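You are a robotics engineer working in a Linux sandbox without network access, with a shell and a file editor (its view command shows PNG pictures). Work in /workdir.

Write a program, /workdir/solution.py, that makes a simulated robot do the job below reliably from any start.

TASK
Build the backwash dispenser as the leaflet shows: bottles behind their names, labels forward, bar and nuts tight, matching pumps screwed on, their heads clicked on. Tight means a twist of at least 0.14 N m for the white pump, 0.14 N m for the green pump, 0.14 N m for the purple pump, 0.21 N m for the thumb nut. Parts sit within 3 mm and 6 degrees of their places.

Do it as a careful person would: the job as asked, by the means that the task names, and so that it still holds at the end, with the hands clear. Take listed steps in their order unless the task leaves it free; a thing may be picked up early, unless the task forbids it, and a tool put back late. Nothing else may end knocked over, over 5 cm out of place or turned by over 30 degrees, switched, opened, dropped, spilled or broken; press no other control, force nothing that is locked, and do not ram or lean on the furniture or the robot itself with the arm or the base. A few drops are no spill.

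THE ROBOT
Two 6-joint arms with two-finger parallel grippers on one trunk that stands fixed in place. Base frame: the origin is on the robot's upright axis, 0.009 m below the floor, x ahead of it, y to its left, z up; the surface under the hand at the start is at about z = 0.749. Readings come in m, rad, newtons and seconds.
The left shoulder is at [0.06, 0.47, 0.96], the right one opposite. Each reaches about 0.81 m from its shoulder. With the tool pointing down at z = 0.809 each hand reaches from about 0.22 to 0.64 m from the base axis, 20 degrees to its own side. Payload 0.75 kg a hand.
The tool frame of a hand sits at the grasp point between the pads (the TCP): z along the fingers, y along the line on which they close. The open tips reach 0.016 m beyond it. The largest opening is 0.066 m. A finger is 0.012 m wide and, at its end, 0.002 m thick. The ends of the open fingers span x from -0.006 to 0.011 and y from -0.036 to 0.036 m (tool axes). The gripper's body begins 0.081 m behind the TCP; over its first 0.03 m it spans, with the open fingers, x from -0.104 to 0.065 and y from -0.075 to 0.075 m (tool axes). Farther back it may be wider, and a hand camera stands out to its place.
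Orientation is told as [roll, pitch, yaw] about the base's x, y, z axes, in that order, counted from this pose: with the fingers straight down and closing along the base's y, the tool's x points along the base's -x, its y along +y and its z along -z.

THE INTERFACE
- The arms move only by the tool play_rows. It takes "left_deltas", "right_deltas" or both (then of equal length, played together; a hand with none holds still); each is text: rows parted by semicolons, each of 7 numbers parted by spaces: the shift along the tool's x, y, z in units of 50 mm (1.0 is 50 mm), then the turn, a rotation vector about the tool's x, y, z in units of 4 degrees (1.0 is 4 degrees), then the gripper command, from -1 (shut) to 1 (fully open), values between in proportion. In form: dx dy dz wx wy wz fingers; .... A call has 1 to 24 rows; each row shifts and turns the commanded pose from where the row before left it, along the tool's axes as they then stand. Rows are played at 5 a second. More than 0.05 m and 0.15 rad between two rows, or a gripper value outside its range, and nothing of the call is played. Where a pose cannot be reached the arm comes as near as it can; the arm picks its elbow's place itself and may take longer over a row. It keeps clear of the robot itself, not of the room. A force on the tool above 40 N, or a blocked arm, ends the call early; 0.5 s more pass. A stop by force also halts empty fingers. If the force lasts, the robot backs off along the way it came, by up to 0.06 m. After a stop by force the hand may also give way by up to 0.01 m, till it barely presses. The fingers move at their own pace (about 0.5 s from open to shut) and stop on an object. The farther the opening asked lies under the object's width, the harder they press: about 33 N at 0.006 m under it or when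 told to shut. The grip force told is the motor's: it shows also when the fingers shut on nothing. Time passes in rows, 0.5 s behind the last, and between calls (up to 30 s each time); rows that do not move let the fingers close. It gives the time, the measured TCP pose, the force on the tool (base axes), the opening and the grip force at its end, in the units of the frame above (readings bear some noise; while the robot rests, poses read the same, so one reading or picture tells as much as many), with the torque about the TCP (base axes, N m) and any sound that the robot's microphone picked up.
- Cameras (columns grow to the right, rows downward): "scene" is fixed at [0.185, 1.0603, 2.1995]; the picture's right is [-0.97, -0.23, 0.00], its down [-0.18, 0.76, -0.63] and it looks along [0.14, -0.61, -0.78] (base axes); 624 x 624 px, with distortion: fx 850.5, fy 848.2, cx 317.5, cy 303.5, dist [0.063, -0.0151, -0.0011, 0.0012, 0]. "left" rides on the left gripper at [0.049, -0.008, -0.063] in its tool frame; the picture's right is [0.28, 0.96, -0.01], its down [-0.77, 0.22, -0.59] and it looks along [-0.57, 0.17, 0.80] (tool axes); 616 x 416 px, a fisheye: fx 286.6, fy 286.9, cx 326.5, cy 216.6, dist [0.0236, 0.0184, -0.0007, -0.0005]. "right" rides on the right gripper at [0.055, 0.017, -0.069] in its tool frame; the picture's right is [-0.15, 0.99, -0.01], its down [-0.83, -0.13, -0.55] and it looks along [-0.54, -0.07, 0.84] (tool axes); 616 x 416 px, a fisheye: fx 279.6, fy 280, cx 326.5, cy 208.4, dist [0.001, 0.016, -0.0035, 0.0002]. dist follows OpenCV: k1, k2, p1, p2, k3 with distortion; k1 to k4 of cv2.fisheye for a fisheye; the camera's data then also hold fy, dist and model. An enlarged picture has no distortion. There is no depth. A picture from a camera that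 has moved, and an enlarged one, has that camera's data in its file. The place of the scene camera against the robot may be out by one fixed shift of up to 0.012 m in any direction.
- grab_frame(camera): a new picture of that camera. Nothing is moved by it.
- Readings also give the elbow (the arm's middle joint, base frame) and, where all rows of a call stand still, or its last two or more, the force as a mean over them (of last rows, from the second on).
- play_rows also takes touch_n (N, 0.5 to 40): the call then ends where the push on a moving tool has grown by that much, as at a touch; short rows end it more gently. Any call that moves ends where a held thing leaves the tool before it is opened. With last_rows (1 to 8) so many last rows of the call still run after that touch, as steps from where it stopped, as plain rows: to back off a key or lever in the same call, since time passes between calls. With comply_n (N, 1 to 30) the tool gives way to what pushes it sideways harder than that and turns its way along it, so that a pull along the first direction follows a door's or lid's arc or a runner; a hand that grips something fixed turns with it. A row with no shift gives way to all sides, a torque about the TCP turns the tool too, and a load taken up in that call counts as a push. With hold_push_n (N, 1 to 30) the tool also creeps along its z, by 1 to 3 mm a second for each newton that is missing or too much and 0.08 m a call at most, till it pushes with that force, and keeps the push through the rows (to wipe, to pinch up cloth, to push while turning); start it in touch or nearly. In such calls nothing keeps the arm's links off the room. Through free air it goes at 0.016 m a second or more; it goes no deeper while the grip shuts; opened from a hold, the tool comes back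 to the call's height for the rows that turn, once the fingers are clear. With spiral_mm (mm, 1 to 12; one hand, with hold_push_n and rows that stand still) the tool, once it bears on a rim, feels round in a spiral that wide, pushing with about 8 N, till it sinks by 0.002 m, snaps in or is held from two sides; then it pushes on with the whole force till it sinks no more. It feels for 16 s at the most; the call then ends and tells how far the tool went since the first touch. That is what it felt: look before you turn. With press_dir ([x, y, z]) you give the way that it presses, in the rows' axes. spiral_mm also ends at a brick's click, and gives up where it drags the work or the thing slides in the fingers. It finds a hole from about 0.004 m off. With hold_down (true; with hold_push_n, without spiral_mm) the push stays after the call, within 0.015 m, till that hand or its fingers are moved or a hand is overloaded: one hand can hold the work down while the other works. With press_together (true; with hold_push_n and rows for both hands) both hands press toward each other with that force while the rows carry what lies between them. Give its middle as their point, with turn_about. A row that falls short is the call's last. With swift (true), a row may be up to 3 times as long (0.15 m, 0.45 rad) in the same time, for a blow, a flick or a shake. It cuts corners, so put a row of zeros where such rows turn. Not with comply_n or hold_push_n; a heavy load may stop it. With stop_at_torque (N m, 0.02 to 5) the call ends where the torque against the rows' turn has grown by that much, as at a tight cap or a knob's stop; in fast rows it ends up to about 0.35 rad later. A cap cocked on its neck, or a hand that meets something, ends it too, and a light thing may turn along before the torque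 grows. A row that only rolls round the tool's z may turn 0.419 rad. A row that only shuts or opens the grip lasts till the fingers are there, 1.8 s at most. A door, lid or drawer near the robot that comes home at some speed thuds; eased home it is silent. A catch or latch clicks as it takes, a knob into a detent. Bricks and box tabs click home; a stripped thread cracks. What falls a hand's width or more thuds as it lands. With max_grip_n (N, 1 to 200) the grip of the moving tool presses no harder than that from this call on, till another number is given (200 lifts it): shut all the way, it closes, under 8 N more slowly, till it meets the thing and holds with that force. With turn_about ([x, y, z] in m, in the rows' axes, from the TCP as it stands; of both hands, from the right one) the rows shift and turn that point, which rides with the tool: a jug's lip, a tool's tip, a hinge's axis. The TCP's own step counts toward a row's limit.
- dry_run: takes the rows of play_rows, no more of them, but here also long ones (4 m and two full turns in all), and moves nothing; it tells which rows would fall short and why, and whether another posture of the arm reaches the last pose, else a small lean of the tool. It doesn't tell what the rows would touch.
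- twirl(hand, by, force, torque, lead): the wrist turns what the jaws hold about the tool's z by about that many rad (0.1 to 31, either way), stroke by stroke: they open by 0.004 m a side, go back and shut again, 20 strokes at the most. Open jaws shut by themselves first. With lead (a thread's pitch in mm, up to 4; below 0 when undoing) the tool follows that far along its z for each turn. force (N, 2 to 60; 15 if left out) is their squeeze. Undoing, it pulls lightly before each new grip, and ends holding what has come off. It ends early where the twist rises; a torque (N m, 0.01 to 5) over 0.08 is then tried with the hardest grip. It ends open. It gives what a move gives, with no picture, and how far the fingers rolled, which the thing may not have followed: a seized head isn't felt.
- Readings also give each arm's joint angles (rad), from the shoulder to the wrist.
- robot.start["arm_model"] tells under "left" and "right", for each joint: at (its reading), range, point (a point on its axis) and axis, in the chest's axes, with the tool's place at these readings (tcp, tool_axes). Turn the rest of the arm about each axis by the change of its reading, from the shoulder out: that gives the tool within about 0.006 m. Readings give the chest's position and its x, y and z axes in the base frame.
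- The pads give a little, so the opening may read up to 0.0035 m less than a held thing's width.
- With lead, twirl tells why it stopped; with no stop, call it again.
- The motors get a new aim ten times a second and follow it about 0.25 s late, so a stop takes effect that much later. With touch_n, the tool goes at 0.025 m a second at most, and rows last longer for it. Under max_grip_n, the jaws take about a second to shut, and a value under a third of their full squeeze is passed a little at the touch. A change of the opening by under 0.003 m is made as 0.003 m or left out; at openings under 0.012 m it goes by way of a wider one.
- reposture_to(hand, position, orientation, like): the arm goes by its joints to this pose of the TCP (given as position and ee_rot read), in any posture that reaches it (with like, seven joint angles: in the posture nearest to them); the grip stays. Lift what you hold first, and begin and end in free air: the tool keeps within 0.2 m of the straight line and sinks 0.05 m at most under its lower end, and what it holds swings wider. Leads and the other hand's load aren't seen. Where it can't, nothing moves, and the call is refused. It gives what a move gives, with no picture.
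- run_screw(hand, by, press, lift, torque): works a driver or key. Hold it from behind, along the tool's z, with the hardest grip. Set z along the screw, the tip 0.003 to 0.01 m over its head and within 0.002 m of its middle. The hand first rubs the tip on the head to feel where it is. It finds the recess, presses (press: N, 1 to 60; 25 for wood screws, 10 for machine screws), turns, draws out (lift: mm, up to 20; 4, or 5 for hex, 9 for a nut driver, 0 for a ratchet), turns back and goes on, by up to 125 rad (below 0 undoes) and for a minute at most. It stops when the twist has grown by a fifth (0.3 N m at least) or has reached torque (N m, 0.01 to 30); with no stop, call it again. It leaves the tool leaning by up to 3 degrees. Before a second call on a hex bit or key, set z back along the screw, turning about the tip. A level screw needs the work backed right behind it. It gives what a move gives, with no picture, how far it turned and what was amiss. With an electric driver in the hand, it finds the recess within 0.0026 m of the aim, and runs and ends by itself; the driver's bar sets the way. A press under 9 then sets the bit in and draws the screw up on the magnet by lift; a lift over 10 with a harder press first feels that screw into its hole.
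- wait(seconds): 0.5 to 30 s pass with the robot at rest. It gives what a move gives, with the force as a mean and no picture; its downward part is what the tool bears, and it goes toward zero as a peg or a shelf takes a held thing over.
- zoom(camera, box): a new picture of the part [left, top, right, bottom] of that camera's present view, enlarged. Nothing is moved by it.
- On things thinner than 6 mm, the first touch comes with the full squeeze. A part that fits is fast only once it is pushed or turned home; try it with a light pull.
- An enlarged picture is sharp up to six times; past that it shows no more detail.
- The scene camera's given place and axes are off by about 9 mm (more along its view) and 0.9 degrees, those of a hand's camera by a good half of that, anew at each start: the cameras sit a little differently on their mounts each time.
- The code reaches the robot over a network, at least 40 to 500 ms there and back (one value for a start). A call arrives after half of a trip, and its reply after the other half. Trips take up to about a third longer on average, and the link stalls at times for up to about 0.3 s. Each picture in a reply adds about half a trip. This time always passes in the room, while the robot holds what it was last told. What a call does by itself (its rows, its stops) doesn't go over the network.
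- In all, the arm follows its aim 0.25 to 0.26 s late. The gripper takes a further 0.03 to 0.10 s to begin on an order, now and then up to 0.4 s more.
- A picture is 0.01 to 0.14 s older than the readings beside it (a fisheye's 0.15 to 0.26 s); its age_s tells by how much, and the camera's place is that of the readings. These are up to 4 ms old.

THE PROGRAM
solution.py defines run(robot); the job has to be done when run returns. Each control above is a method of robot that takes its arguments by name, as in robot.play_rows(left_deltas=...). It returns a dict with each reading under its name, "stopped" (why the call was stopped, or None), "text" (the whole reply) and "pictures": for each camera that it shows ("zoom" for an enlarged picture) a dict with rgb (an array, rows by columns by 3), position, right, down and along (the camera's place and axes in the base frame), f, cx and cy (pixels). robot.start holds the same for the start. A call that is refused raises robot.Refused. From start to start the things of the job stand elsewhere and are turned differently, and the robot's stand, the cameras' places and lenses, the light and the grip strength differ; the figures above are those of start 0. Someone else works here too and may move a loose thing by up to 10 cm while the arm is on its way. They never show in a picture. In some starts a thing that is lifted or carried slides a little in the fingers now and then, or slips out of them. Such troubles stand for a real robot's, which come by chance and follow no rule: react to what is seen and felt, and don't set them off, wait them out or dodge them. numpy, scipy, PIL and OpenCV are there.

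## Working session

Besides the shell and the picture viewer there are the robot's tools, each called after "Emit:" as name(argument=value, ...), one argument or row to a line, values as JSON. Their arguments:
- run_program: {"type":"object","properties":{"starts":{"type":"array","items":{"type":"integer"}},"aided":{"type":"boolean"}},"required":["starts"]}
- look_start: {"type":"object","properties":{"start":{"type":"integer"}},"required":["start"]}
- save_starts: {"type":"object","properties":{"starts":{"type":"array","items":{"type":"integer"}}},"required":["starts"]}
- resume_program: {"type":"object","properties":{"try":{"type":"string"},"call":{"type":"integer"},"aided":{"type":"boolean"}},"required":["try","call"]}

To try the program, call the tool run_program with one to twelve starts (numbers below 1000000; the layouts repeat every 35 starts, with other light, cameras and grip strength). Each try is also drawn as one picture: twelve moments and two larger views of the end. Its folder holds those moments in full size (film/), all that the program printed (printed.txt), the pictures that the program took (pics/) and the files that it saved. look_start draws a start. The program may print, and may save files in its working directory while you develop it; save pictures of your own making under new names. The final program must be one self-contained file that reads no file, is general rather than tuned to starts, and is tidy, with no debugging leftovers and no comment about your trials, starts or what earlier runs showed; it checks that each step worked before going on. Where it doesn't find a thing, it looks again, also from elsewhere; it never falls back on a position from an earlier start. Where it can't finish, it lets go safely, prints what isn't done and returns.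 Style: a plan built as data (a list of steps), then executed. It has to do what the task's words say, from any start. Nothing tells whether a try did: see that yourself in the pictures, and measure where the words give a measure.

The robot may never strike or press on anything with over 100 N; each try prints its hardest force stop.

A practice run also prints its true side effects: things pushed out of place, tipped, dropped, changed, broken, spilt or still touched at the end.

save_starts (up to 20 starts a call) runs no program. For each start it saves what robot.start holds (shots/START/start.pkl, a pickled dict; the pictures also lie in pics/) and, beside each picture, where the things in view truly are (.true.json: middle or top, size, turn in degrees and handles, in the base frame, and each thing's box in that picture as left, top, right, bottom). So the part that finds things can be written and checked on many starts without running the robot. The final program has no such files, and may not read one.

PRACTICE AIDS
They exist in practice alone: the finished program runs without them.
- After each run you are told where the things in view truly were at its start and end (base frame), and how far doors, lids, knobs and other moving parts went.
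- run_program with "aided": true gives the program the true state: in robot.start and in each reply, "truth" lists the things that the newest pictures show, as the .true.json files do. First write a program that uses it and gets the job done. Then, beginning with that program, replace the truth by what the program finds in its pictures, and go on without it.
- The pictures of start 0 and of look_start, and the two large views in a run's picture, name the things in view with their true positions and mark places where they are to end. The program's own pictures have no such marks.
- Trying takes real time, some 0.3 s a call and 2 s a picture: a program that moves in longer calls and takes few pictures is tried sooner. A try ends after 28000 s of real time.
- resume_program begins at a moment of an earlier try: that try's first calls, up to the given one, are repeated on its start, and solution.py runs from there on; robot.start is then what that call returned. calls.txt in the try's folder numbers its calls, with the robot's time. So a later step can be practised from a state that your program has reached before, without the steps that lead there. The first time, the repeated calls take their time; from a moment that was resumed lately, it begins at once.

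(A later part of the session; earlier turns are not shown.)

Emit:
run_program(
  starts=[72,74,76,77,78,80,81,82,83,84,85,86],
  aided=true,
)

```text
start 72: the program ran to its end; ended at 2131 s after 1343 calls; force stops 0; side effects: none; picture: runs/047_start72/film.png
truly, at the start (base frame, m): dispenser base middle [0.565, -0.034, 0.808], turned -97.0 degrees; white shampoo bottle middle [0.489, 0.324, 0.807], turned -153.0 degrees; green conditioner bottle middle [0.631, 0.4, 0.807], turned -58.0 degrees; purple toner bottle middle [0.594, 0.206, 0.807], turned -94.0 degrees; locking bar middle [0.387, 0.265, 0.763], turned -84.0 degrees; white pump middle [0.594, -0.43, 0.823], turned -61.0 degrees; white pump head middle [0.408, -0.378, 0.759], turned -49.0 degrees; green pump middle [0.666, -0.332, 0.823], turned 122.0 degrees; green pump head middle [0.585, -0.254, 0.759], turned 73.0 degrees; purple pump middle [0.63, -0.381, 0.823], turned 79.0 degrees; purple pump head middle [0.408, -0.465, 0.759], turned 84.0 degrees; thumb nut middle [0.482, -0.217, 0.756], turned -89.0 degrees; thumb nut middle [0.376, -0.226, 0.756], turned -72.0 degrees; pump stand middle [0.63, -0.381, 0.798], turned -126.0 degrees; bar rest middle [0.382, 0.262, 0.755], turned -95.0 degrees
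truly, at the end (base frame, m): dispenser base middle [0.365, 0.009, 0.808], turned -89.0 degrees; white shampoo bottle middle [0.363, 0.082, 0.819], turned -89.0 degrees; green conditioner bottle middle [0.365, 0.008, 0.819], turned -89.0 degrees; purple toner bottle middle [0.366, -0.065, 0.819], turned -89.0 degrees; locking bar middle [0.365, 0.008, 0.853], turned -89.0 degrees; white pump middle [0.363, 0.082, 0.84], turned -72.0 degrees; white pump head middle [0.353, 0.082, 0.9], turned -90.0 degrees; green pump middle [0.365, 0.008, 0.84], turned 144.0 degrees; green pump head middle [0.354, 0.008, 0.899], turned -89.0 degrees; purple pump middle [0.366, -0.065, 0.84], turned 110.0 degrees; purple pump head middle [0.356, -0.065, 0.9], turned -90.0 degrees; thumb nut middle [0.367, -0.127, 0.863], turned -47.0 degrees; thumb nut middle [0.362, 0.144, 0.863], turned -131.0 degrees

start 74: the program ran to its end; ended at 1867 s after 1394 calls; force stops 0; side effects: none; picture: runs/047_start74/film.png
truly, at the start (base frame, m): dispenser base middle [0.481, 0.128, 0.79], turned -74.0 degrees; white shampoo bottle middle [0.491, 0.441, 0.788], turned 144.0 degrees; green conditioner bottle middle [0.406, 0.513, 0.788], turned -59.0 degrees; purple toner bottle middle [0.39, 0.389, 0.788], turned -121.0 degrees; locking bar middle [0.287, 0.307, 0.746], turned 87.0 degrees; white pump middle [0.559, -0.177, 0.804], turned -80.0 degrees; white pump head middle [0.484, -0.228, 0.741], turned -96.0 degrees; green pump middle [0.574, -0.296, 0.804], turned -81.0 degrees; green pump head middle [0.434, -0.149, 0.741], turned -59.0 degrees; purple pump middle [0.567, -0.236, 0.804], turned -95.0 degrees; purple pump head middle [0.361, -0.301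, 0.741], turned 60.0 degrees; thumb nut middle [0.369, -0.033, 0.738], turned -50.0 degrees; thumb nut middle [0.315, -0.131, 0.738], turned -71.0 degrees; bar rest middle [0.289, 0.306, 0.737], turned -98.0 degrees; leaflet middle [0.739, 0.153, 0.863], turned -97.0 degrees; pump stand middle [0.567, -0.236, 0.78], turned -83.0 degrees
truly, at the end (base frame, m): dispenser base middle [0.311, -0.032, 0.79], turned -114.0 degrees; white shampoo bottle middle [0.341, 0.034, 0.8], turned -114.0 degrees; green conditioner bottle middle [0.312, -0.032, 0.8], turned -114.0 degrees; purple toner bottle middle [0.282, -0.098, 0.8], turned -115.0 degrees; locking bar middle [0.31, -0.033, 0.834], turned 65.0 degrees; white pump middle [0.341, 0.034, 0.821], turned 175.0 degrees; white pump head middle [0.331, 0.038, 0.88], turned -111.0 degrees; green pump middle [0.312, -0.032, 0.821], turned -177.0 degrees; green pump head middle [0.302, -0.027, 0.88], turned -114.0 degrees; purple pump middle [0.282, -0.098, 0.821], turned 164.0 degrees; purple pump head middle [0.272, -0.093, 0.88], turned -115.0 degrees; thumb nut middle [0.367, 0.089, 0.843], turned -78.0 degrees; thumb nut middle [0.256, -0.154, 0.843], turned 6.0 degrees

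start 76: the program ran to its end; ended at 2318 s after 1297 calls; force stops 0; side effects: none; picture: runs/047_start76/film.png
truly, at the start (base frame, m): dispenser base middle [0.421, 0.0, 0.791], turned -38.0 degrees; white shampoo bottle middle [0.56, 0.285, 0.789], turned -22.0 degrees; green conditioner bottle middle [0.565, 0.392, 0.789], turned -101.0 degrees; purple toner bottle middle [0.487, 0.183, 0.789], turned -178.0 degrees; locking bar middle [0.325, 0.376, 0.746], turned -96.0 degrees; white pump middle [0.542, -0.26, 0.805], turned 93.0 degrees; white pump head middle [0.246, -0.364, 0.742], turned -112.0 degrees; green pump middle [0.513, -0.378, 0.805], turned 100.0 degrees; green pump head middle [0.372, -0.231, 0.742], turned 127.0 degrees; purple pump middle [0.527, -0.319, 0.805], turned -147.0 degrees; purple pump head middle [0.292, -0.328, 0.742], turned -73.0 degrees; thumb nut middle [0.266, -0.18, 0.738], turned 133.0 degrees; thumb nut middle [0.259, -0.267, 0.738], turned -106.0 degrees; pump stand middle [0.527, -0.319, 0.78], turned -104.0 degrees; leaflet middle [0.733, 0.035, 0.868], turned -85.0 degrees; bar rest middle [0.321, 0.372, 0.737], turned -90.0 degrees
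truly, at the end (base frame, m): dispenser base middle [0.386, -0.032, 0.791], turned -58.0 degrees; white shampoo bottle middle [0.347, 0.03, 0.801], turned -58.0 degrees; green conditioner bottle middle [0.386, -0.032, 0.801], turned -58.0 degrees; purple toner bottle middle [0.425, -0.094, 0.801], turned -58.0 degrees; locking bar middle [0.387, -0.032, 0.835], turned 122.0 degrees; white pump middle [0.347, 0.03, 0.822], turned 150.0 degrees; white pump head middle [0.338, 0.024, 0.882], turned -59.0 degrees; green pump middle [0.386, -0.032, 0.822], turned 165.0 degrees; green pump head middle [0.377, -0.037, 0.882], turned -58.0 degrees; purple pump middle [0.425, -0.094, 0.822], turned -102.0 degrees; purple pump head middle [0.416, -0.1, 0.882], turned -59.0 degrees; thumb nut middle [0.458, -0.147, 0.845], turned -152.0 degrees; thumb nut middle [0.314, 0.082, 0.845], turned -21.0 degrees
While trying to lay the locking bar on: the fingers missed the bar.

start 77: the program ran to its end; ended at 1813 s after 1274 calls; force stops 0; side effects: none; picture: runs/047_start77/film.png
truly, at the start (base frame, m): dispenser base middle [0.42, 0.029, 0.798], turned -90.0 degrees; white shampoo bottle middle [0.528, 0.204, 0.796], turned 97.0 degrees; green conditioner bottle middle [0.386, 0.329, 0.796], turned -81.0 degrees; purple toner bottle middle [0.461, 0.355, 0.796], turned -110.0 degrees; locking bar middle [0.253, 0.357, 0.752], turned -58.0 degrees; white pump middle [0.452, -0.387, 0.813], turned -32.0 degrees; white pump head middle [0.259, -0.364, 0.747], turned -110.0 degrees; green pump middle [0.463, -0.324, 0.813], turned 37.0 degrees; green pump head middle [0.358, -0.178, 0.747], turned 103.0 degrees; purple pump middle [0.473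, -0.262, 0.813], turned -100.0 degrees; purple pump head middle [0.245, -0.303, 0.747], turned -72.0 degrees; thumb nut middle [0.283, -0.135, 0.743], turned -134.0 degrees; thumb nut middle [0.327, -0.268, 0.743], turned 124.0 degrees; pump stand middle [0.463, -0.324, 0.787], turned -100.0 degrees; bar rest middle [0.255, 0.356, 0.742], turned -71.0 degrees; leaflet middle [0.693, -0.095, 0.872], turned -97.0 degrees
truly, at the end (base frame, m): dispenser base middle [0.329, -0.022, 0.798], turned -48.0 degrees; white shampoo bottle middle [0.278, 0.035, 0.809], turned -48.0 degrees; green conditioner bottle middle [0.329, -0.021, 0.809], turned -48.0 degrees; purple toner bottle middle [0.38, -0.08, 0.809], turned -48.0 degrees; locking bar middle [0.329, -0.023, 0.844], turned 132.0 degrees; white pump middle [0.278, 0.035, 0.83], turned -111.0 degrees; white pump head middle [0.27, 0.028, 0.893], turned -48.0 degrees; green pump middle [0.329, -0.021, 0.83], turned -44.0 degrees; green pump head middle [0.321, -0.029, 0.893], turned -48.0 degrees; purple pump middle [0.38, -0.08, 0.83], turned 171.0 degrees; purple pump head middle [0.372, -0.087, 0.893], turned -49.0 degrees; thumb nut middle [0.423, -0.127, 0.855], turned -175.0 degrees; thumb nut middle [0.236, 0.083, 0.855], turned 70.0 degrees
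While trying to lay the locking bar on: the base is not where it was.
While trying to lay the locking bar on: the bar didn't stay where it was put.

start 78: the program ran to its end; ended at 2018 s after 1501 calls; force stops 0; side effects: none; picture: runs/047_start78/film.png
truly, at the start (base frame, m): dispenser base middle [0.574, -0.104, 0.814], turned 80.0 degrees; white shampoo bottle middle [0.639, 0.249, 0.812], turned -42.0 degrees; green conditioner bottle middle [0.486, 0.232, 0.812], turned 148.0 degrees; purple toner bottle middle [0.54, 0.136, 0.812], turned -111.0 degrees; locking bar middle [0.4, 0.135, 0.763], turned 99.0 degrees; white pump middle [0.62, -0.465, 0.83], turned 10.0 degrees; white pump head middle [0.422, -0.391, 0.76], turned -121.0 degrees; green pump middle [0.634, -0.333, 0.83], turned 143.0 degrees; green pump head middle [0.539, -0.346, 0.76], turned 113.0 degrees; purple pump middle [0.627, -0.399, 0.83], turned -150.0 degrees; purple pump head middle [0.426, -0.464, 0.76], turned 105.0 degrees; thumb nut middle [0.457, -0.312, 0.756], turned -101.0 degrees; thumb nut middle [0.374, -0.224, 0.756], turned -86.0 degrees; bar rest middle [0.404, 0.132, 0.754], turned -67.0 degrees
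truly, at the end (base frame, m): dispenser base middle [0.468, -0.367, 0.814], turned 72.0 degrees; white shampoo bottle middle [0.444, -0.444, 0.825], turned 72.0 degrees; green conditioner bottle middle [0.468, -0.367, 0.825], turned 73.0 degrees; purple toner bottle middle [0.493, -0.29, 0.825], turned 72.0 degrees; locking bar middle [0.469, -0.367, 0.863], turned -108.0 degrees; white pump middle [0.444, -0.444, 0.848], turned 19.0 degrees; white pump head middle [0.455, -0.448, 0.914], turned 72.0 degrees; green pump middle [0.468, -0.367, 0.848], turned 169.0 degrees; green pump head middle [0.479, -0.37, 0.914], turned 72.0 degrees; purple pump middle [0.493, -0.29, 0.848], turned -130.0 degrees; purple pump head middle [0.504, -0.294, 0.914], turned 72.0 degrees; thumb nut middle [0.513, -0.226, 0.873], turned 46.0 degrees; thumb nut middle [0.423, -0.508, 0.873], turned 6.0 degrees

start 80: the program ran to its end; ended at 1121 s after 772 calls; force stops 0; side effects: none; picture: runs/047_start80/film.png
truly, at the start (base frame, m): dispenser base middle [0.47, -0.015, 0.793], turned -81.0 degrees; white shampoo bottle middle [0.333, 0.335, 0.792], turned -100.0 degrees; green conditioner bottle middle [0.472, 0.227, 0.792], turned -74.0 degrees; purple toner bottle middle [0.564, 0.414, 0.792], turned -113.0 degrees; locking bar middle [0.288, 0.147, 0.749], turned 95.0 degrees; white pump middle [0.522, -0.352, 0.808], turned 58.0 degrees; white pump head middle [0.257, -0.255, 0.744], turned -53.0 degrees; green pump middle [0.561, -0.4, 0.808], turned -20.0 degrees; green pump head middle [0.234, -0.314, 0.744], turned -103.0 degrees; purple pump middle [0.484, -0.305, 0.808], turned 14.0 degrees; purple pump head middle [0.371, -0.447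, 0.744], turned -58.0 degrees; thumb nut middle [0.304, -0.088, 0.741], turned -107.0 degrees; thumb nut middle [0.352, -0.239, 0.741], turned -113.0 degrees; bar rest middle [0.29, 0.149, 0.74], turned -102.0 degrees; pump stand middle [0.522, -0.352, 0.783], turned -51.0 degrees; leaflet middle [0.715, -0.054, 0.865], turned -74.0 degrees
truly, at the end (base frame, m): dispenser base middle [0.374, -0.033, 0.793], turned -99.0 degrees; white shampoo bottle middle [0.386, 0.039, 0.804], turned -99.0 degrees; green conditioner bottle middle [0.374, -0.034, 0.804], turned -99.0 degrees; purple toner bottle middle [0.363, -0.106, 0.804], turned -99.0 degrees; locking bar middle [0.284, 0.139, 0.749], turned 95.0 degrees; white pump middle [0.522, -0.352, 0.808], turned 58.0 degrees; white pump head middle [0.257, -0.255, 0.744], turned -53.0 degrees; green pump middle [0.561, -0.4, 0.808], turned -20.0 degrees; green pump head middle [0.234, -0.314, 0.744], turned -103.0 degrees; purple pump middle [0.484, -0.305, 0.808], turned 14.0 degrees; purple pump head middle [0.371, -0.447, 0.744], turned -58.0 degrees; thumb nut middle [0.319, -0.273, 0.741], turned -129.0 degrees; thumb nut middle [0.369, -0.274, 0.741], turned -121.0 degrees
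While trying to lay the locking bar on: the hand can't go on.
While trying to lay the locking bar on: the hand can't go on.
While trying to lay the locking bar on: the hand can't go on.
While trying to lay the locking bar on: the hand can't go on.
While trying to lay the locking bar on: the hand can't go on.
While trying to lay the locking bar on: the hand can't go on.
While trying to lay the locking bar on: the hand can't go on.
While trying to lay the locking bar on: the hand can't go on.
Stopped: too many tries went wrong. Not done: lay the locking bar on; screw thumb nut 1 tight; screw thumb nut 2 tight; screw the white pump tight; screw the green pump tight; screw the purple pump tight; click the white head on; click the green head on; click the purple head on

start 81: the program ran to its end; ended at 1826 s after 1370 calls; force stops 0; side effects: none; picture: runs/047_start81/film.png
truly, at the start (base frame, m): dispenser base middle [0.563, -0.096, 0.794], turned 91.0 degrees; white shampoo bottle middle [0.546, 0.25, 0.793], turned -75.0 degrees; green conditioner bottle middle [0.6, 0.176, 0.793], turned -103.0 degrees; purple toner bottle middle [0.645, 0.351, 0.793], turned -50.0 degrees; locking bar middle [0.396, 0.291, 0.752], turned 74.0 degrees; white pump middle [0.582, -0.4, 0.808], turned -168.0 degrees; white pump head middle [0.465, -0.359, 0.747], turned 67.0 degrees; green pump middle [0.556, -0.349, 0.808], turned -163.0 degrees; green pump head middle [0.404, -0.217, 0.747], turned -153.0 degrees; purple pump middle [0.607, -0.452, 0.808], turned -56.0 degrees; purple pump head middle [0.374, -0.368, 0.747], turned -97.0 degrees; thumb nut middle [0.34, -0.222, 0.744], turned -81.0 degrees; thumb nut middle [0.44, -0.291,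 0.744], turned 130.0 degrees; pump stand middle [0.582, -0.4, 0.784], turned -64.0 degrees; bar rest middle [0.391, 0.29, 0.743], turned -80.0 degrees
truly, at the end (base frame, m): dispenser base middle [0.336, -0.014, 0.794], turned 89.0 degrees; white shampoo bottle middle [0.334, -0.083, 0.804], turned 89.0 degrees; green conditioner bottle middle [0.336, -0.014, 0.804], turned 89.0 degrees; purple toner bottle middle [0.337, 0.056, 0.804], turned 89.0 degrees; locking bar middle [0.336, -0.015, 0.836], turned 89.0 degrees; white pump middle [0.334, -0.083, 0.823], turned -57.0 degrees; white pump head middle [0.344, -0.083, 0.88], turned 90.0 degrees; green pump middle [0.336, -0.014, 0.823], turned -61.0 degrees; green pump head middle [0.346, -0.014, 0.88], turned 88.0 degrees; purple pump middle [0.337, 0.056, 0.823], turned 60.0 degrees; purple pump head middle [0.347, 0.056, 0.881], turned 90.0 degrees; thumb nut middle [0.333, -0.142, 0.845], turned -110.0 degrees; thumb nut middle [0.339, 0.114, 0.845], turned -103.0 degrees

start 82: the program ran to its end; ended at 1794 s after 1318 calls; force stops 0; side effects: none; picture: runs/047_start82/film.png
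truly, at the start (base frame, m): dispenser base middle [0.499, 0.04, 0.805], turned 65.0 degrees; white shampoo bottle middle [0.514, 0.355, 0.803], turned -82.0 degrees; green conditioner bottle middle [0.65, 0.353, 0.803], turned 165.0 degrees; purple toner bottle middle [0.55, 0.268, 0.803], turned -142.0 degrees; locking bar middle [0.429, 0.357, 0.762], turned -108.0 degrees; white pump middle [0.51, -0.286, 0.819], turned -40.0 degrees; white pump head middle [0.419, -0.161, 0.758], turned -58.0 degrees; green pump middle [0.516, -0.343, 0.819], turned 53.0 degrees; green pump head middle [0.47, -0.415, 0.758], turned -93.0 degrees; purple pump middle [0.503, -0.228, 0.819], turned 16.0 degrees; purple pump head middle [0.309, -0.256, 0.758], turned -107.0 degrees; thumb nut middle [0.358, -0.053, 0.754], turned -97.0 degrees; thumb nut middle [0.328, -0.174, 0.754], turned -51.0 degrees; bar rest middle [0.423, 0.355, 0.754], turned -102.0 degrees; pump stand middle [0.51, -0.286, 0.795], turned -83.0 degrees
truly, at the end (base frame, m): dispenser base middle [0.38, -0.021, 0.805], turned 125.0 degrees; white shampoo bottle middle [0.42, -0.078, 0.814], turned 124.0 degrees; green conditioner bottle middle [0.38, -0.021, 0.814], turned 125.0 degrees; purple toner bottle middle [0.34, 0.036, 0.814], turned 125.0 degrees; locking bar middle [0.379, -0.021, 0.847], turned -55.0 degrees; white pump middle [0.42, -0.078, 0.834], turned -61.0 degrees; white pump head middle [0.428, -0.072, 0.892], turned 126.0 degrees; green pump middle [0.38, -0.021, 0.834], turned 42.0 degrees; green pump head middle [0.388, -0.016, 0.892], turned 122.0 degrees; purple pump middle [0.34, 0.036, 0.834], turned 8.0 degrees; purple pump head middle [0.348, 0.042, 0.892], turned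 125.0 degrees; thumb nut middle [0.306, 0.085, 0.857], turned 106.0 degrees; thumb nut middle [0.454, -0.127, 0.857], turned -159.0 degrees

start 83: the program ran to its end; ended at 2150 s after 1449 calls; force stops 0; side effects: none; picture: runs/047_start83/film.png
truly, at the start (base frame, m): dispenser base middle [0.599, -0.063, 0.804], turned -54.0 degrees; white shampoo bottle middle [0.675, 0.171, 0.803], turned -118.0 degrees; green conditioner bottle middle [0.686, 0.255, 0.803], turned -133.0 degrees; purple toner bottle middle [0.615, 0.307, 0.803], turned -146.0 degrees; locking bar middle [0.528, 0.295, 0.762], turned -60.0 degrees; white pump middle [0.628, -0.33, 0.818], turned -129.0 degrees; white pump head middle [0.497, -0.312, 0.757], turned -128.0 degrees; green pump middle [0.615, -0.274, 0.818], turned 105.0 degrees; green pump head middle [0.444, -0.293, 0.757], turned 129.0 degrees; purple pump middle [0.641, -0.386, 0.818], turned -29.0 degrees; purple pump head middle [0.343, -0.403, 0.757], turned -8.0 degrees; thumb nut middle [0.339, -0.201, 0.754], turned -94.0 degrees; thumb nut middle [0.367, -0.32, 0.754], turned -101.0 degrees; pump stand middle [0.628, -0.33, 0.794], turned -77.0 degrees; bar rest middle [0.526, 0.297, 0.754], turned -93.0 degrees; leaflet middle [0.831, -0.165, 0.882], turned -93.0 degrees
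truly, at the end (base frame, m): dispenser base middle [0.352, -0.027, 0.804], turned -94.0 degrees; white shampoo bottle middle [0.357, 0.042, 0.814], turned -94.0 degrees; green conditioner bottle middle [0.352, -0.027, 0.814], turned -94.0 degrees; purple toner bottle middle [0.348, -0.097, 0.814], turned -94.0 degrees; locking bar middle [0.352, -0.028, 0.846], turned -94.0 degrees; white pump middle [0.357, 0.042, 0.834], turned -91.0 degrees; white pump head middle [0.347, 0.042, 0.891], turned -93.0 degrees; green pump middle [0.352, -0.027, 0.834], turned 137.0 degrees; green pump head middle [0.342, -0.026, 0.891], turned -95.0 degrees; purple pump middle [0.348, -0.097, 0.834], turned 9.0 degrees; purple pump head middle [0.338, -0.096, 0.89], turned -93.0 degrees; thumb nut middle [0.36, 0.101, 0.856], turned 146.0 degrees; thumb nut middle [0.344, -0.156, 0.856], turned 175.0 degrees
While trying to lay the locking bar on: the fingers don't get round the bar.
While trying to lay the locking bar on: the fingers don't get round the bar.
While trying to lay the locking bar on: the fingers don't get round the bar.

start 84: the program ran to its end; ended at 2156 s after 1377 calls; force stops 0; side effects: none; picture: runs/047_start84/film.png
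truly, at the start (base frame, m): dispenser base middle [0.459, 0.113, 0.801], turned 178.0 degrees; white shampoo bottle middle [0.431, 0.386, 0.8], turned -101.0 degrees; green conditioner bottle middle [0.451, 0.468, 0.8], turned -46.0 degrees; purple toner bottle middle [0.545, 0.229, 0.8], turned -84.0 degrees; locking bar middle [0.305, 0.401, 0.757], turned 99.0 degrees; white pump middle [0.563, -0.214, 0.816], turned 2.0 degrees; white pump head middle [0.454, -0.037, 0.753], turned -95.0 degrees; green pump middle [0.53, -0.165, 0.816], turned 96.0 degrees; green pump head middle [0.358, -0.184, 0.753], turned -64.0 degrees; purple pump middle [0.496, -0.116, 0.816], turned -173.0 degrees; purple pump head middle [0.411, -0.284, 0.753], turned -19.0 degrees; thumb nut middle [0.321, -0.16, 0.75], turned -59.0 degrees; thumb nut middle [0.411, -0.141, 0.75], turned 115.0 degrees; pump stand middle [0.53, -0.165, 0.791], turned -56.0 degrees; bar rest middle [0.308, 0.402, 0.748], turned -97.0 degrees
truly, at the end (base frame, m): dispenser base middle [0.336, 0.033, 0.801], turned -111.0 degrees; white shampoo bottle middle [0.362, 0.1, 0.811], turned -111.0 degrees; green conditioner bottle middle [0.336, 0.033, 0.811], turned -110.0 degrees; purple toner bottle middle [0.31, -0.034, 0.811], turned -111.0 degrees; locking bar middle [0.335, 0.033, 0.845], turned 69.0 degrees; white pump middle [0.362, 0.1, 0.832], turned 114.0 degrees; white pump head middle [0.352, 0.103, 0.891], turned -111.0 degrees; green pump middle [0.336, 0.033, 0.832], turned 176.0 degrees; green pump head middle [0.326, 0.036, 0.891], turned -109.0 degrees; purple pump middle [0.31, -0.034, 0.832], turned -100.0 degrees; purple pump head middle [0.301, -0.031, 0.891], turned -111.0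 degrees; thumb nut middle [0.383, 0.157, 0.855], turned 43.0 degrees; thumb nut middle [0.289, -0.092, 0.855], turned 1.0 degrees

start 85: the program ran to its end; ended at 2211 s after 1688 calls; force stops 0; side effects: none; picture: runs/047_start85/film.png
truly, at the start (base frame, m): dispenser base middle [0.504, 0.116, 0.802], turned -177.0 degrees; white shampoo bottle middle [0.655, 0.399, 0.8], turned -103.0 degrees; green conditioner bottle middle [0.5, 0.3, 0.8], turned -11.0 degrees; purple toner bottle middle [0.544, 0.416, 0.8], turned -69.0 degrees; locking bar middle [0.419, 0.417, 0.753], turned -106.0 degrees; white pump middle [0.678, -0.081, 0.817], turned -4.0 degrees; white pump head middle [0.637, -0.301, 0.749], turned -154.0 degrees; green pump middle [0.662, -0.21, 0.817], turned -123.0 degrees; green pump head middle [0.407, -0.095, 0.749], turned -95.0 degrees; purple pump middle [0.67, -0.146, 0.817], turned 3.0 degrees; purple pump head middle [0.518, -0.034, 0.749], turned 33.0 degrees; thumb nut middle [0.503, -0.289, 0.746], turned -139.0 degrees; thumb nut middle [0.384, -0.225, 0.746], turned -81.0 degrees; bar rest middle [0.421, 0.413, 0.744], turned -106.0 degrees
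truly, at the end (base frame, m): dispenser base middle [0.359, -0.009, 0.802], turned -84.0 degrees; white shampoo bottle middle [0.352, 0.069, 0.813], turned -84.0 degrees; green conditioner bottle middle [0.359, -0.009, 0.813], turned -85.0 degrees; purple toner bottle middle [0.368, -0.086, 0.813], turned -84.0 degrees; locking bar middle [0.359, -0.009, 0.849], turned 96.0 degrees; white pump middle [0.352, 0.069, 0.835], turned 166.0 degrees; white pump head middle [0.341, 0.068, 0.899], turned -86.0 degrees; green pump middle [0.359, -0.009, 0.835], turned -106.0 degrees; green pump head middle [0.348, -0.01, 0.899], turned -84.0 degrees; purple pump middle [0.368, -0.086, 0.835], turned 110.0 degrees; purple pump head middle [0.357, -0.088, 0.899], turned -83.0 degrees; thumb nut middle [0.374, -0.152, 0.86], turned 119.0 degrees; thumb nut middle [0.345, 0.135, 0.86], turned -72.0 degrees
While trying to screw the white pump tight: the white pump slipped out of the fingers.

start 86: the program ran to its end; ended at 2301 s after 1783 calls; force stops 0; side effects: none; picture: runs/047_start86/film.png
truly, at the start (base frame, m): dispenser base middle [0.409, -0.109, 0.804], turned 142.0 degrees; white shampoo bottle middle [0.433, 0.118, 0.803], turned -92.0 degrees; green conditioner bottle middle [0.472, 0.239, 0.803], turned -39.0 degrees; purple toner bottle middle [0.407, 0.331, 0.803], turned -131.0 degrees; locking bar middle [0.29, 0.213, 0.76], turned 102.0 degrees; white pump middle [0.605, -0.351, 0.819], turned 24.0 degrees; white pump head middle [0.417, -0.304, 0.755], turned 13.0 degrees; green pump middle [0.616, -0.23, 0.819], turned 125.0 degrees; green pump head middle [0.472, -0.35, 0.755], turned -30.0 degrees; purple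 pump middle [0.611, -0.29, 0.819], turned 152.0 degrees; purple pump head middle [0.43, -0.451, 0.755], turned -75.0 degrees; thumb nut middle [0.295, -0.313, 0.752], turned -62.0 degrees; thumb nut middle [0.414, -0.517, 0.752], turned -126.0 degrees; bar rest middle [0.288, 0.216, 0.751], turned -98.0 degrees; pump stand middle [0.611, -0.29, 0.794], turned -95.0 degrees; leaflet middle [0.691, 0.054, 0.881], turned -71.0 degrees
truly, at the end (base frame, m): dispenser base middle [0.363, -0.061, 0.804], turned 144.0 degrees; white shampoo bottle middle [0.422, -0.103, 0.814], turned 144.0 degrees; green conditioner bottle middle [0.363, -0.061, 0.814], turned 144.0 degrees; purple toner bottle middle [0.303, -0.017, 0.814], turned 144.0 degrees; locking bar middle [0.362, -0.061, 0.849], turned 144.0 degrees; white pump middle [0.422, -0.103, 0.835], turned 26.0 degrees; white pump head middle [0.429, -0.095, 0.895], turned 144.0 degrees; green pump middle [0.363, -0.061, 0.835], turned 123.0 degrees; green pump head middle [0.369, -0.052, 0.895], turned 143.0 degrees; purple pump middle [0.303, -0.017, 0.835], turned 164.0 degrees; purple pump head middle [0.309, -0.009, 0.895], turned 145.0 degrees; thumb nut middle [0.473, -0.14, 0.858], turned -33.0 degrees; thumb nut middle [0.253, 0.018, 0.858], turned 150.0 degrees
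While trying to lay the locking bar on: the hand can't go on.
While trying to lay the locking bar on: the fingers don't get round the bar.
While trying to lay the locking bar on: the hand can't go on.
While trying to lay the locking bar on: the hand can't go on.
While trying to lay the locking bar on: the hand can't go on.
While trying to screw thumb nut 1 tight: the nut doesn't sit right.
While trying to screw the white pump tight: the white pump doesn't sit right.
While trying to screw the green pump tight: the green pump isn't screwed down.
While trying to screw the green pump tight: the green pump doesn't sit right.
While trying to screw the green pump tight: the green pump doesn't sit right.
```

```bash
cd /workdir && cat src/i_moves.py
```

```text
# ---------------------------------------------------------------- taking and putting

def upright(pose):
    return frame(pose[:3, 3], rot_z(yaw_of(pose)))


def reach_down(arm, goal, mouth=0.012, play=0.0012):
    """From above, bring the open fingers down round a thing. Gives how far short of goal they stay."""
    tips = np.array([PAD, 0, TIP])
    arm.step(shifted(goal, UP * 0.022))
    return arm.lower(tips, apply(goal, tips), mouth, play)


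def let_go(arm):
    """Open the fingers as wide as they were before, and rise clear."""
    if arm.held:
        arm.held.pose, arm.held = arm.pose @ arm.hold, None
    arm.set_opening(arm.last_opening)
    arm.glide(shifted(arm.pose, UP * (HOVER + 0.005)))


def grasp(arm, thing):
    if abs(arm.set_opening(0) - grip_for(thing).width * thing.size / 1000) > 0.004:
        let_go(arm)
        raise Setback(f"the fingers missed the {thing}", thing)


def off_table(bench, thing, grip):
    """The tool's pose for a grip on the thing, raised as far as it takes to keep the finger tips off the table."""
    tool, table = thing.pose @ grip, thing.bottom if thing.bottom < bench.height + 0.005 else bench.height
    return shifted(tool, UP * max(table - apply(tool, FINGER[:2])[:, 2].min(), 0))


def pick(rig, thing, leg):
    arm = leg.arm
    arm.set_opening(opening_for(thing))
    rig.approach(arm, shifted(thing.pose @ leg.grip, UP * HOVER))
    if not rig.spot(arm, thing, leeway(0.003, 0.001, 0.03)):
        raise Setback(f"the {thing} is not where it was", thing)
    if reach_down(arm, off_table(rig.bench, thing, leg.grip)) > 0.004:
        let_go(arm)
        raise Setback(f"the fingers don't get round the {thing}", thing)
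    grasp(arm, thing)
    if not thing.is_over_seat:
        thing.taken_from = thing.pose
    arm.held, arm.hold, thing.mounted = thing, inverse(arm.pose) @ thing.pose, False
    arm.hold[1, 3] -= apply(arm.hold, leg.grip[2, 3] * UP)[1]  # the fingers centre it
    rig.views = []
    arm.glide(shifted(arm.pose, UP * lift_of(thing)))
    rig.check_hold(arm)


def set_down(rig, arm, goal):
    """Put the held thing down at goal."""
    thing = arm.held
    thing.pose = arm.pose @ arm.hold
    if thing.is_over_seat:
        arm.glide(shifted(arm.pose, UP * lift_of(thing)))
    thing.pose = goal
    rig.travel(arm, arm.drawn_in(shifted(goal @ inverse(arm.hold), UP * (lift_of(thing) + 0.005))))
    rig.see_hold(arm)
    thing.pose, key = goal, arm.hold[:3, 3]
    tool = off_table(rig.bench, thing, inverse(arm.hold))
    arm.glide(shifted(tool, UP * 0.022))
    if arm.lower(key, apply(tool, key) - 0.001 * UP, 0.0, 0.003) > 0.009 and goal is not thing.taken_from:
        arm.glide(shifted(arm.pose, UP * HOVER))
        raise Setback(f"something is in the way of the {thing}", rig.bench.base)
    let_go(arm)
    thing.pose = nudged(goal, gap(goal, thing.pose) * [1, 1, 0, 0, 0, 1])
    if not rig.spot(arm, thing, leeway(0.003, 0.001, 0.04)):
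        raise Setback(f"the {thing} didn't stay where it was put", thing)


def hover_over_seat(rig, arm, turn):
    """Bring the held thing over its seat, measuring the host from two places and the thing in the fingers."""
    thing, host, bench = arm.held, arm.held.host, rig.bench

    def over(height):
        return shifted(thing.seat @ turn @ inverse(arm.hold), UP * height)

    rig.travel(arm, rig.lookout(arm, over(seat_rise(thing) + 0.015), host))
    first = arm.camera.look_at(host, 0.009)
    if not bench.refit(host, [first], leeway(0.002, 0.001, 0.005)):
        raise Setback(f"the {host} is not where it was", bench.base)
    rig.check_hold(arm)
    arm.glide(over(seat_rise(thing)))
    arm.glide(over(descent_of(thing).mouth + 0.028))
    second = arm.camera.look_at(host, 0.007)
    bench.refit(host, [first, second], leeway(0.001, 0.0015, 0.005, 0.004 * (host.kind == "bottle")))
    bench.refit(host, [second], leeway(0.0005, 0.0003, 0.002))
    rig.check_hold(arm)


def seat_offset(thing):
    """The twist from the thing's seat to the thing, turns that make no difference left out."""
    period = 2 * np.pi / len(alike_turns(thing))
    yaw = yaw_of(thing.pose) - yaw_of(thing.seat)
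    return gap(thing.seat @ frame(axes=rot_z(yaw - wrap(yaw, period) * (period > 1))), thing.pose)


TRIES = [(0, 0), (0, 0), (-1.3, 0), (1.3, 0), (0, 1.3), (0, -1.3), (-2.5, 0), (2.5, 0)]  # mm, tool's x and y


def insert(rig, arm, turn):
    """Lower the held thing into its seat. Where it is held up at the mouth, measure anew and try again."""
    thing, host, (_, mouth, caught, loose) = arm.held, arm.held.host, descent_of(arm.held)
    aim = loose - 0.001
    hover_over_seat(rig, arm, turn)
    for offset in TRIES:
        seat = shifted(thing.seat @ turn, upright(arm.pose)[:3, :2] @ offset / 1000)
        key, tool = arm.hold[:3, 3], seat @ inverse(arm.hold)
        arm.step(shifted(tool, UP * (mouth + 0.017)))
        if thing.kind == "bar":  # half a degree would take its ends off the studs
            arm.lower(key, seat[:3, 3] + UP * (mouth + 0.005), 0.0, 0.001)
            roll(arm, -gap(arm.pose, tool)[5])
        height = aim + arm.lower(key, seat[:3, 3] + UP * aim, mouth - aim, 0.0005)
        for _ in range(3):
            if caught < height < mouth - 0.005:
                height -= arm.feel_down(key)
        if height < caught:
            return let_go(arm)
        arm.glide(shifted(arm.pose, UP * 0.028))
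        if abs(height - mouth) < 0.003:  # the touch tells the mouth's height better than the pictures did
            rig.bench.move(host, shifted(host.pose, UP * (height - mouth)))
        rig.spot(arm, host, leeway(0.0012, 0.0001, 0.003))
        rig.check_hold(arm)
    raise Setback(f"the {thing} won't go in", rig.bench.base)


def is_seated(rig, arm, thing, height):
    """Look whether the thing sits squarely in its seat, at most that high over it."""
    if thing.host.kind != "stud":
        rig.spot(arm, thing.host, leeway(0.001, 0.0005, 0.003))
    if not rig.spot(arm, thing, leeway(0.0012, 0.003, 0.03, 0.02)):
        return False
    off = seat_offset(thing)
    return norm(off[:2]) < 0.0045 and off[2] < height and norm(off[3:5]) < (0.2 if thing.kind == "head" else 0.06)


def check_caught(rig, arm, thing):
    if not is_seated(rig, arm, thing, descent_of(thing).loose + 0.004):
        raise Setback(f"the {thing} doesn't sit right", thing)
    thing.mounted = True


def carry(rig, thing, leg):
    """Take the thing to the leg's goal, which is its seat or a place on the table."""
    turn = inverse(thing.seat) @ leg.goal
    pick(rig, thing, leg)
    if norm(turn[:3, 3]) < 0.001:
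        insert(rig, leg.arm, turn)
        check_caught(rig, leg.arm, thing)
    else:
        set_down(rig, leg.arm, leg.goal)


def stand_up(rig, thing):
    for _ in range(5):
        carry(rig, thing, righting_leg(rig, thing))
        if not thing.has_fallen:
            return
    raise Failed(f"the {thing} won't stand up")


def carry_in(rig, thing):
    """Take the thing to its seat, by way of a place on the table where one grip doesn't serve."""
    for _ in range(4):
        if thing.mounted:
            return
        leg = direct_leg(rig, thing, thing.seat)
        if leg.cost > 2 and thing.kind != "pump":
            detour = staging_leg(rig, thing, thing.seat)
            leg = detour if detour.cost + 1.5 < leg.cost else leg
        if np.isfinite(leg.cost):
            carry(rig, thing, leg)
    raise Failed(f"no grip takes the {thing} to its seat")


# ---------------------------------------------------------------- screwing, pressing, towing

STROKE = 4.75  # rad
WRIST_FRICTION = 0.06  # N m


def plumb_grip(arm, point, roll):
    """The tool upright with its tips round point, the wrist rolled that far from its middle."""
    return tool_pose(point + UP * TIP, arm.outward(point) - roll)


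def roll(arm, angle, pace=0.3, **options):
    count = int(abs(angle) / pace) + 1
    return arm.play([frame(axes=rot_z(angle / count))] * count, **options)


def twist_up(arm, torque):
    """Turn on in small steps until the wrist feels the torque or the fingers slip. Gives the most that it felt."""
    felt, most = [0.0], 0.0
    while most < torque and felt[-1] > most - 0.1 and len(felt) < 13 and roll(arm, 0.03):
        felt.append(arm.reply[arm.hand + "_wrist_torque"][2] - WRIST_FRICTION)
        most = max(most, np.mean(felt[-2:]))
    return most


def is_home(rig, arm, thing, slack):
    """Look from two sides, by rolling the upright hand, whether the thing is right down in its seat."""
    views = [arm.camera.look_at(thing, 0.02)]
    roll(arm, 1.6 * np.sign(SIDE[arm.hand] * arm.q[5]), 0.41)
    views.append(arm.camera.look_at(thing, 0.02))
    rig.bench.refit(thing.host, views, leeway(0.0015, 0.0005, 0.003))
    thing.pose = shifted(thing.pose, -0.7 * seat_offset(thing)[:3])
    return rig.bench.refit(thing, views, leeway(0.002, 0.0025, 0.03, 0.02)) and seat_offset(thing)[2] < slack


def screw_down(rig, thing, torque):
    """Turn the thing clockwise, stroke by stroke, until it is down and takes the torque."""
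    arm, opening = rig.nearest_arm(thing.place), opening_for(thing)
    arm.set_opening(opening)
    rig.approach(arm, plumb_grip(arm, thing.place + UP * HOVER, -2.75))
    check_caught(rig, arm, thing)
    tips, low = np.array([0, 0, TIP]), np.append(thing.place[:2], thing.seat[2, 3] + 0.0035)
    arm.step(plumb_grip(arm, low + UP * 0.025, -2.75))
    arm.lower(tips, low + UP * 0.002, 0.012, 0.001)
    for _ in range(16):
        grasp(arm, thing)
        thing.engaged = True
        tight = not roll(arm, STROKE, 0.2, stop_at_torque=0.12) and twist_up(arm, torque + 0.05) >= torque
        if tight:
            break
        arm.set_opening(opening)
        roll(arm, -wrap(yaw_of(plumb_grip(arm, low, -2.75)) - yaw_of(arm.pose) - 3) - 3, 0.41)
        for _ in range(4):
            off = low - apply(arm.pose, tips)
            if norm(off * [1, 1, 0.35]) > 0.0008:
                arm.nudge(tips, 0.8 * off)
    let_go(arm)
    rig.spot_base(arm)
    if not (tight and is_home(rig, arm, thing, 0.003)):
        raise Setback(f"the {thing} isn't screwed down", thing)


def across_spout(arm, head, height):
    """The tool upright with its tips that high over the head's foot, a finger on either side of the spout."""
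    return plumb_grip(arm, head.place + UP * height, wrap(arm.outward(head.place) - yaw_of(head.pose) - np.pi / 2, np.pi))


def press_home(rig, head):
    """Press on the head with the finger tips until it has snapped down."""
    arm, tips = rig.nearest_arm(head.place), np.array([PAD, 0, TIP])
    rig.approach(arm, across_spout(arm, head, HOVER + 0.01))
    check_caught(rig, arm, head)
    top = head.at(0, 0, 21)[:3, 3]
    arm.set_opening(0.013)
    arm.lower(tips, top, 0.0, 0.0008)
    for _ in range(25):
        if not arm.nudge(tips, np.append(0.6 * (top - apply(arm.pose, tips))[:2], -0.004)) or arm.force[2] > 30:
            break
    arm.glide(across_spout(arm, head, 0.055))
    arm.glide(across_spout(arm, head, 0.04))
    arm.set_opening(opening_for(head))
    if not is_home(rig, arm, head, 0.0018):
        raise Setback(f"the {head} isn't clicked on")
    head.engaged = True


def aim_spout(rig, head):
    """Turn the head on its stem until its spout points forward."""
    arm = rig.nearest_arm(head.place)
    for _ in range(4):
        if abs(seat_offset(head)[5]) < 0.04:
            return
        rig.approach(arm, across_spout(arm, head, HOVER + 0.01))
        check_caught(rig, arm, head)
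        if abs(seat_offset(head)[5]) < 0.06:
            return
        reach_down(arm, across_spout(arm, head, 0.009), play=0.0005)
        grasp(arm, head)
        goal = yaw_of(arm.pose) - seat_offset(head)[5]
        for _ in range(8):
            if abs(left := wrap(yaw_of(arm.pose) - goal)) > 0.01:
                roll(arm, left)
        let_go(arm)
        head.pose = frame(head.place, head.seat[:3, :3])
        check_caught(rig, arm, head)
    raise Setback(f"the {head} won't point forward")


def tow(rig, pull):
    """Draw the base along by one of its posts."""
    bench, base = rig.bench, rig.bench.base
    posts = base.outer([[-POST / 1000, 0, 0.09], [POST / 1000, 0, 0.09]])
    shift = np.append(pull.goal - pull.start, 0)
    grips = ATTITUDES @ frame([-PAD, 0, 0.012])
    way = np.array([frame(posts[pull.end] + offset) for offset in
                    (0.07 * UP, *np.linspace(0, shift, 5), shift + 0.07 * UP)])[:, None, None] @ grips
    room = clearance(way, hand_balls(0.04), bench.but(base, *bench.riders(base)), bench.height).min(0)
    outward = np.array([heading(yaw) for yaw in YAWS]) @ unit(shift)
    costs = np.array([arm.strain(way[1:-1]).max(0) for arm in rig.arms]) + LEANS[:, None] ** 2 \
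        + 100 * np.maximum(0.02 - room, 0) + 20 * np.maximum(outward - 0.1, 0) + 12 * outward ** 2 + 20 * np.maximum(LEANS - 0.7, 0)[:, None]
    if not np.isfinite(costs.min()):
        raise Setback("no grip serves to draw the base")
    hand, lean, yaw = np.unravel_index(costs.argmin(), costs.shape)
    arm, post = rig.arms[hand], base.inner(posts[pull.end])
    arm.set_opening(0.04)
    rig.travel(arm, arm.drawn_in(way[0, lean, yaw]))
    if not rig.spot(arm, base, leeway(0.003, 0.001, 0.01)):
        raise Setback("the base is not where it was", base)
    grip = frame(base.outer(post)) @ grips[lean, yaw]
    arm.glide(shifted(grip, UP * 0.03))
    reach_down(arm, grip)
    if arm.set_opening(0) < 0.008:
        raise Setback("the fingers missed the post", base)
    start = arm.pose
    for _ in range(int(norm(shift) / 0.008) + 10):
        left = gap(arm.pose, shifted(start, shift))
        if arm.width < 0.004 or norm(left[:2]) < 0.003:
            break
        stride = np.clip((37 - norm(arm.force)) / 1600, 0, min(0.02, norm(left[:2])))
        lift = np.clip((arm.force[2] + 8) / 2000, -0.003, 0.008 + left[2])  # the base jams if it is pressed down
        arm.slide(np.append(stride * unit(left[:2]), lift), pace=0.006)
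    moved = gap(start, arm.pose)[None, :2]
    bench.move(base, base_between(base, towed(posts[None, :, :2], np.array([pull.end]), moved)[0, -1]).pose)
    arm.set_opening(0.04)
    arm.glide(arm.drawn_in(shifted(arm.pose, UP * 0.085)))
    if not rig.spot_base(arm):
        raise Setback("the base didn't follow the pull", base)
```

```bash
cd /workdir && cat lg && grep -n "STEP" runs/047_start80/log.txt | head -20; grep -n "can't go on" runs/047_start80/log.txt | head -3
```

```text
#!/bin/bash
# lg run start from to [grep]
awk -F/ -v a=$3 -v b=$4 '$1>=a && $1<=b' /workdir/runs/$1_start$2/log.txt | grep -v 'stops so far[^|]*$' | sed -E 's/ +/ /g; s/\[ /[/g; s/ \]/]/g; s/stops so far[^|]*\| //; s/; the commanded.*//; s/^([0-9]+)\/[0-9]+/\1/' | grep -E "${5:-.}" | cut -c1-${W:-190} | head -${N:-40}
1:0/0 STEP 0 find the parts cpu0
16:67/132 STEP 1 find the bottles' labels cpu25
17:72/162 STEP 2 bring the base within reach cpu26
65:220/379 STEP 3 read the names on the base cpu36
67:224/388 STEP 4 stand the white bottle behind its name cpu36
82:279/455 STEP 5 stand the green bottle behind its name cpu37
97:342/535 STEP 6 stand the purple bottle behind its name cpu38
112:401/614 STEP 7 lay the locking bar on cpu39
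126:450/683 STEP 7 lay the locking bar on cpu40
138:496/744 STEP 7 lay the locking bar on cpu42
150:542/805 STEP 7 lay the locking bar on cpu43
162:586/863 STEP 7 lay the locking bar on cpu45
174:631/924 STEP 7 lay the locking bar on cpu46
186:676/985 STEP 7 lay the locking bar on cpu48
198:721/1046 STEP 7 lay the locking bar on cpu49
121:433/660 EXC Setback the hand can't go on
134:477/719 EXC Setback the hand can't go on
146:524/781 EXC Setback the hand can't go on
```

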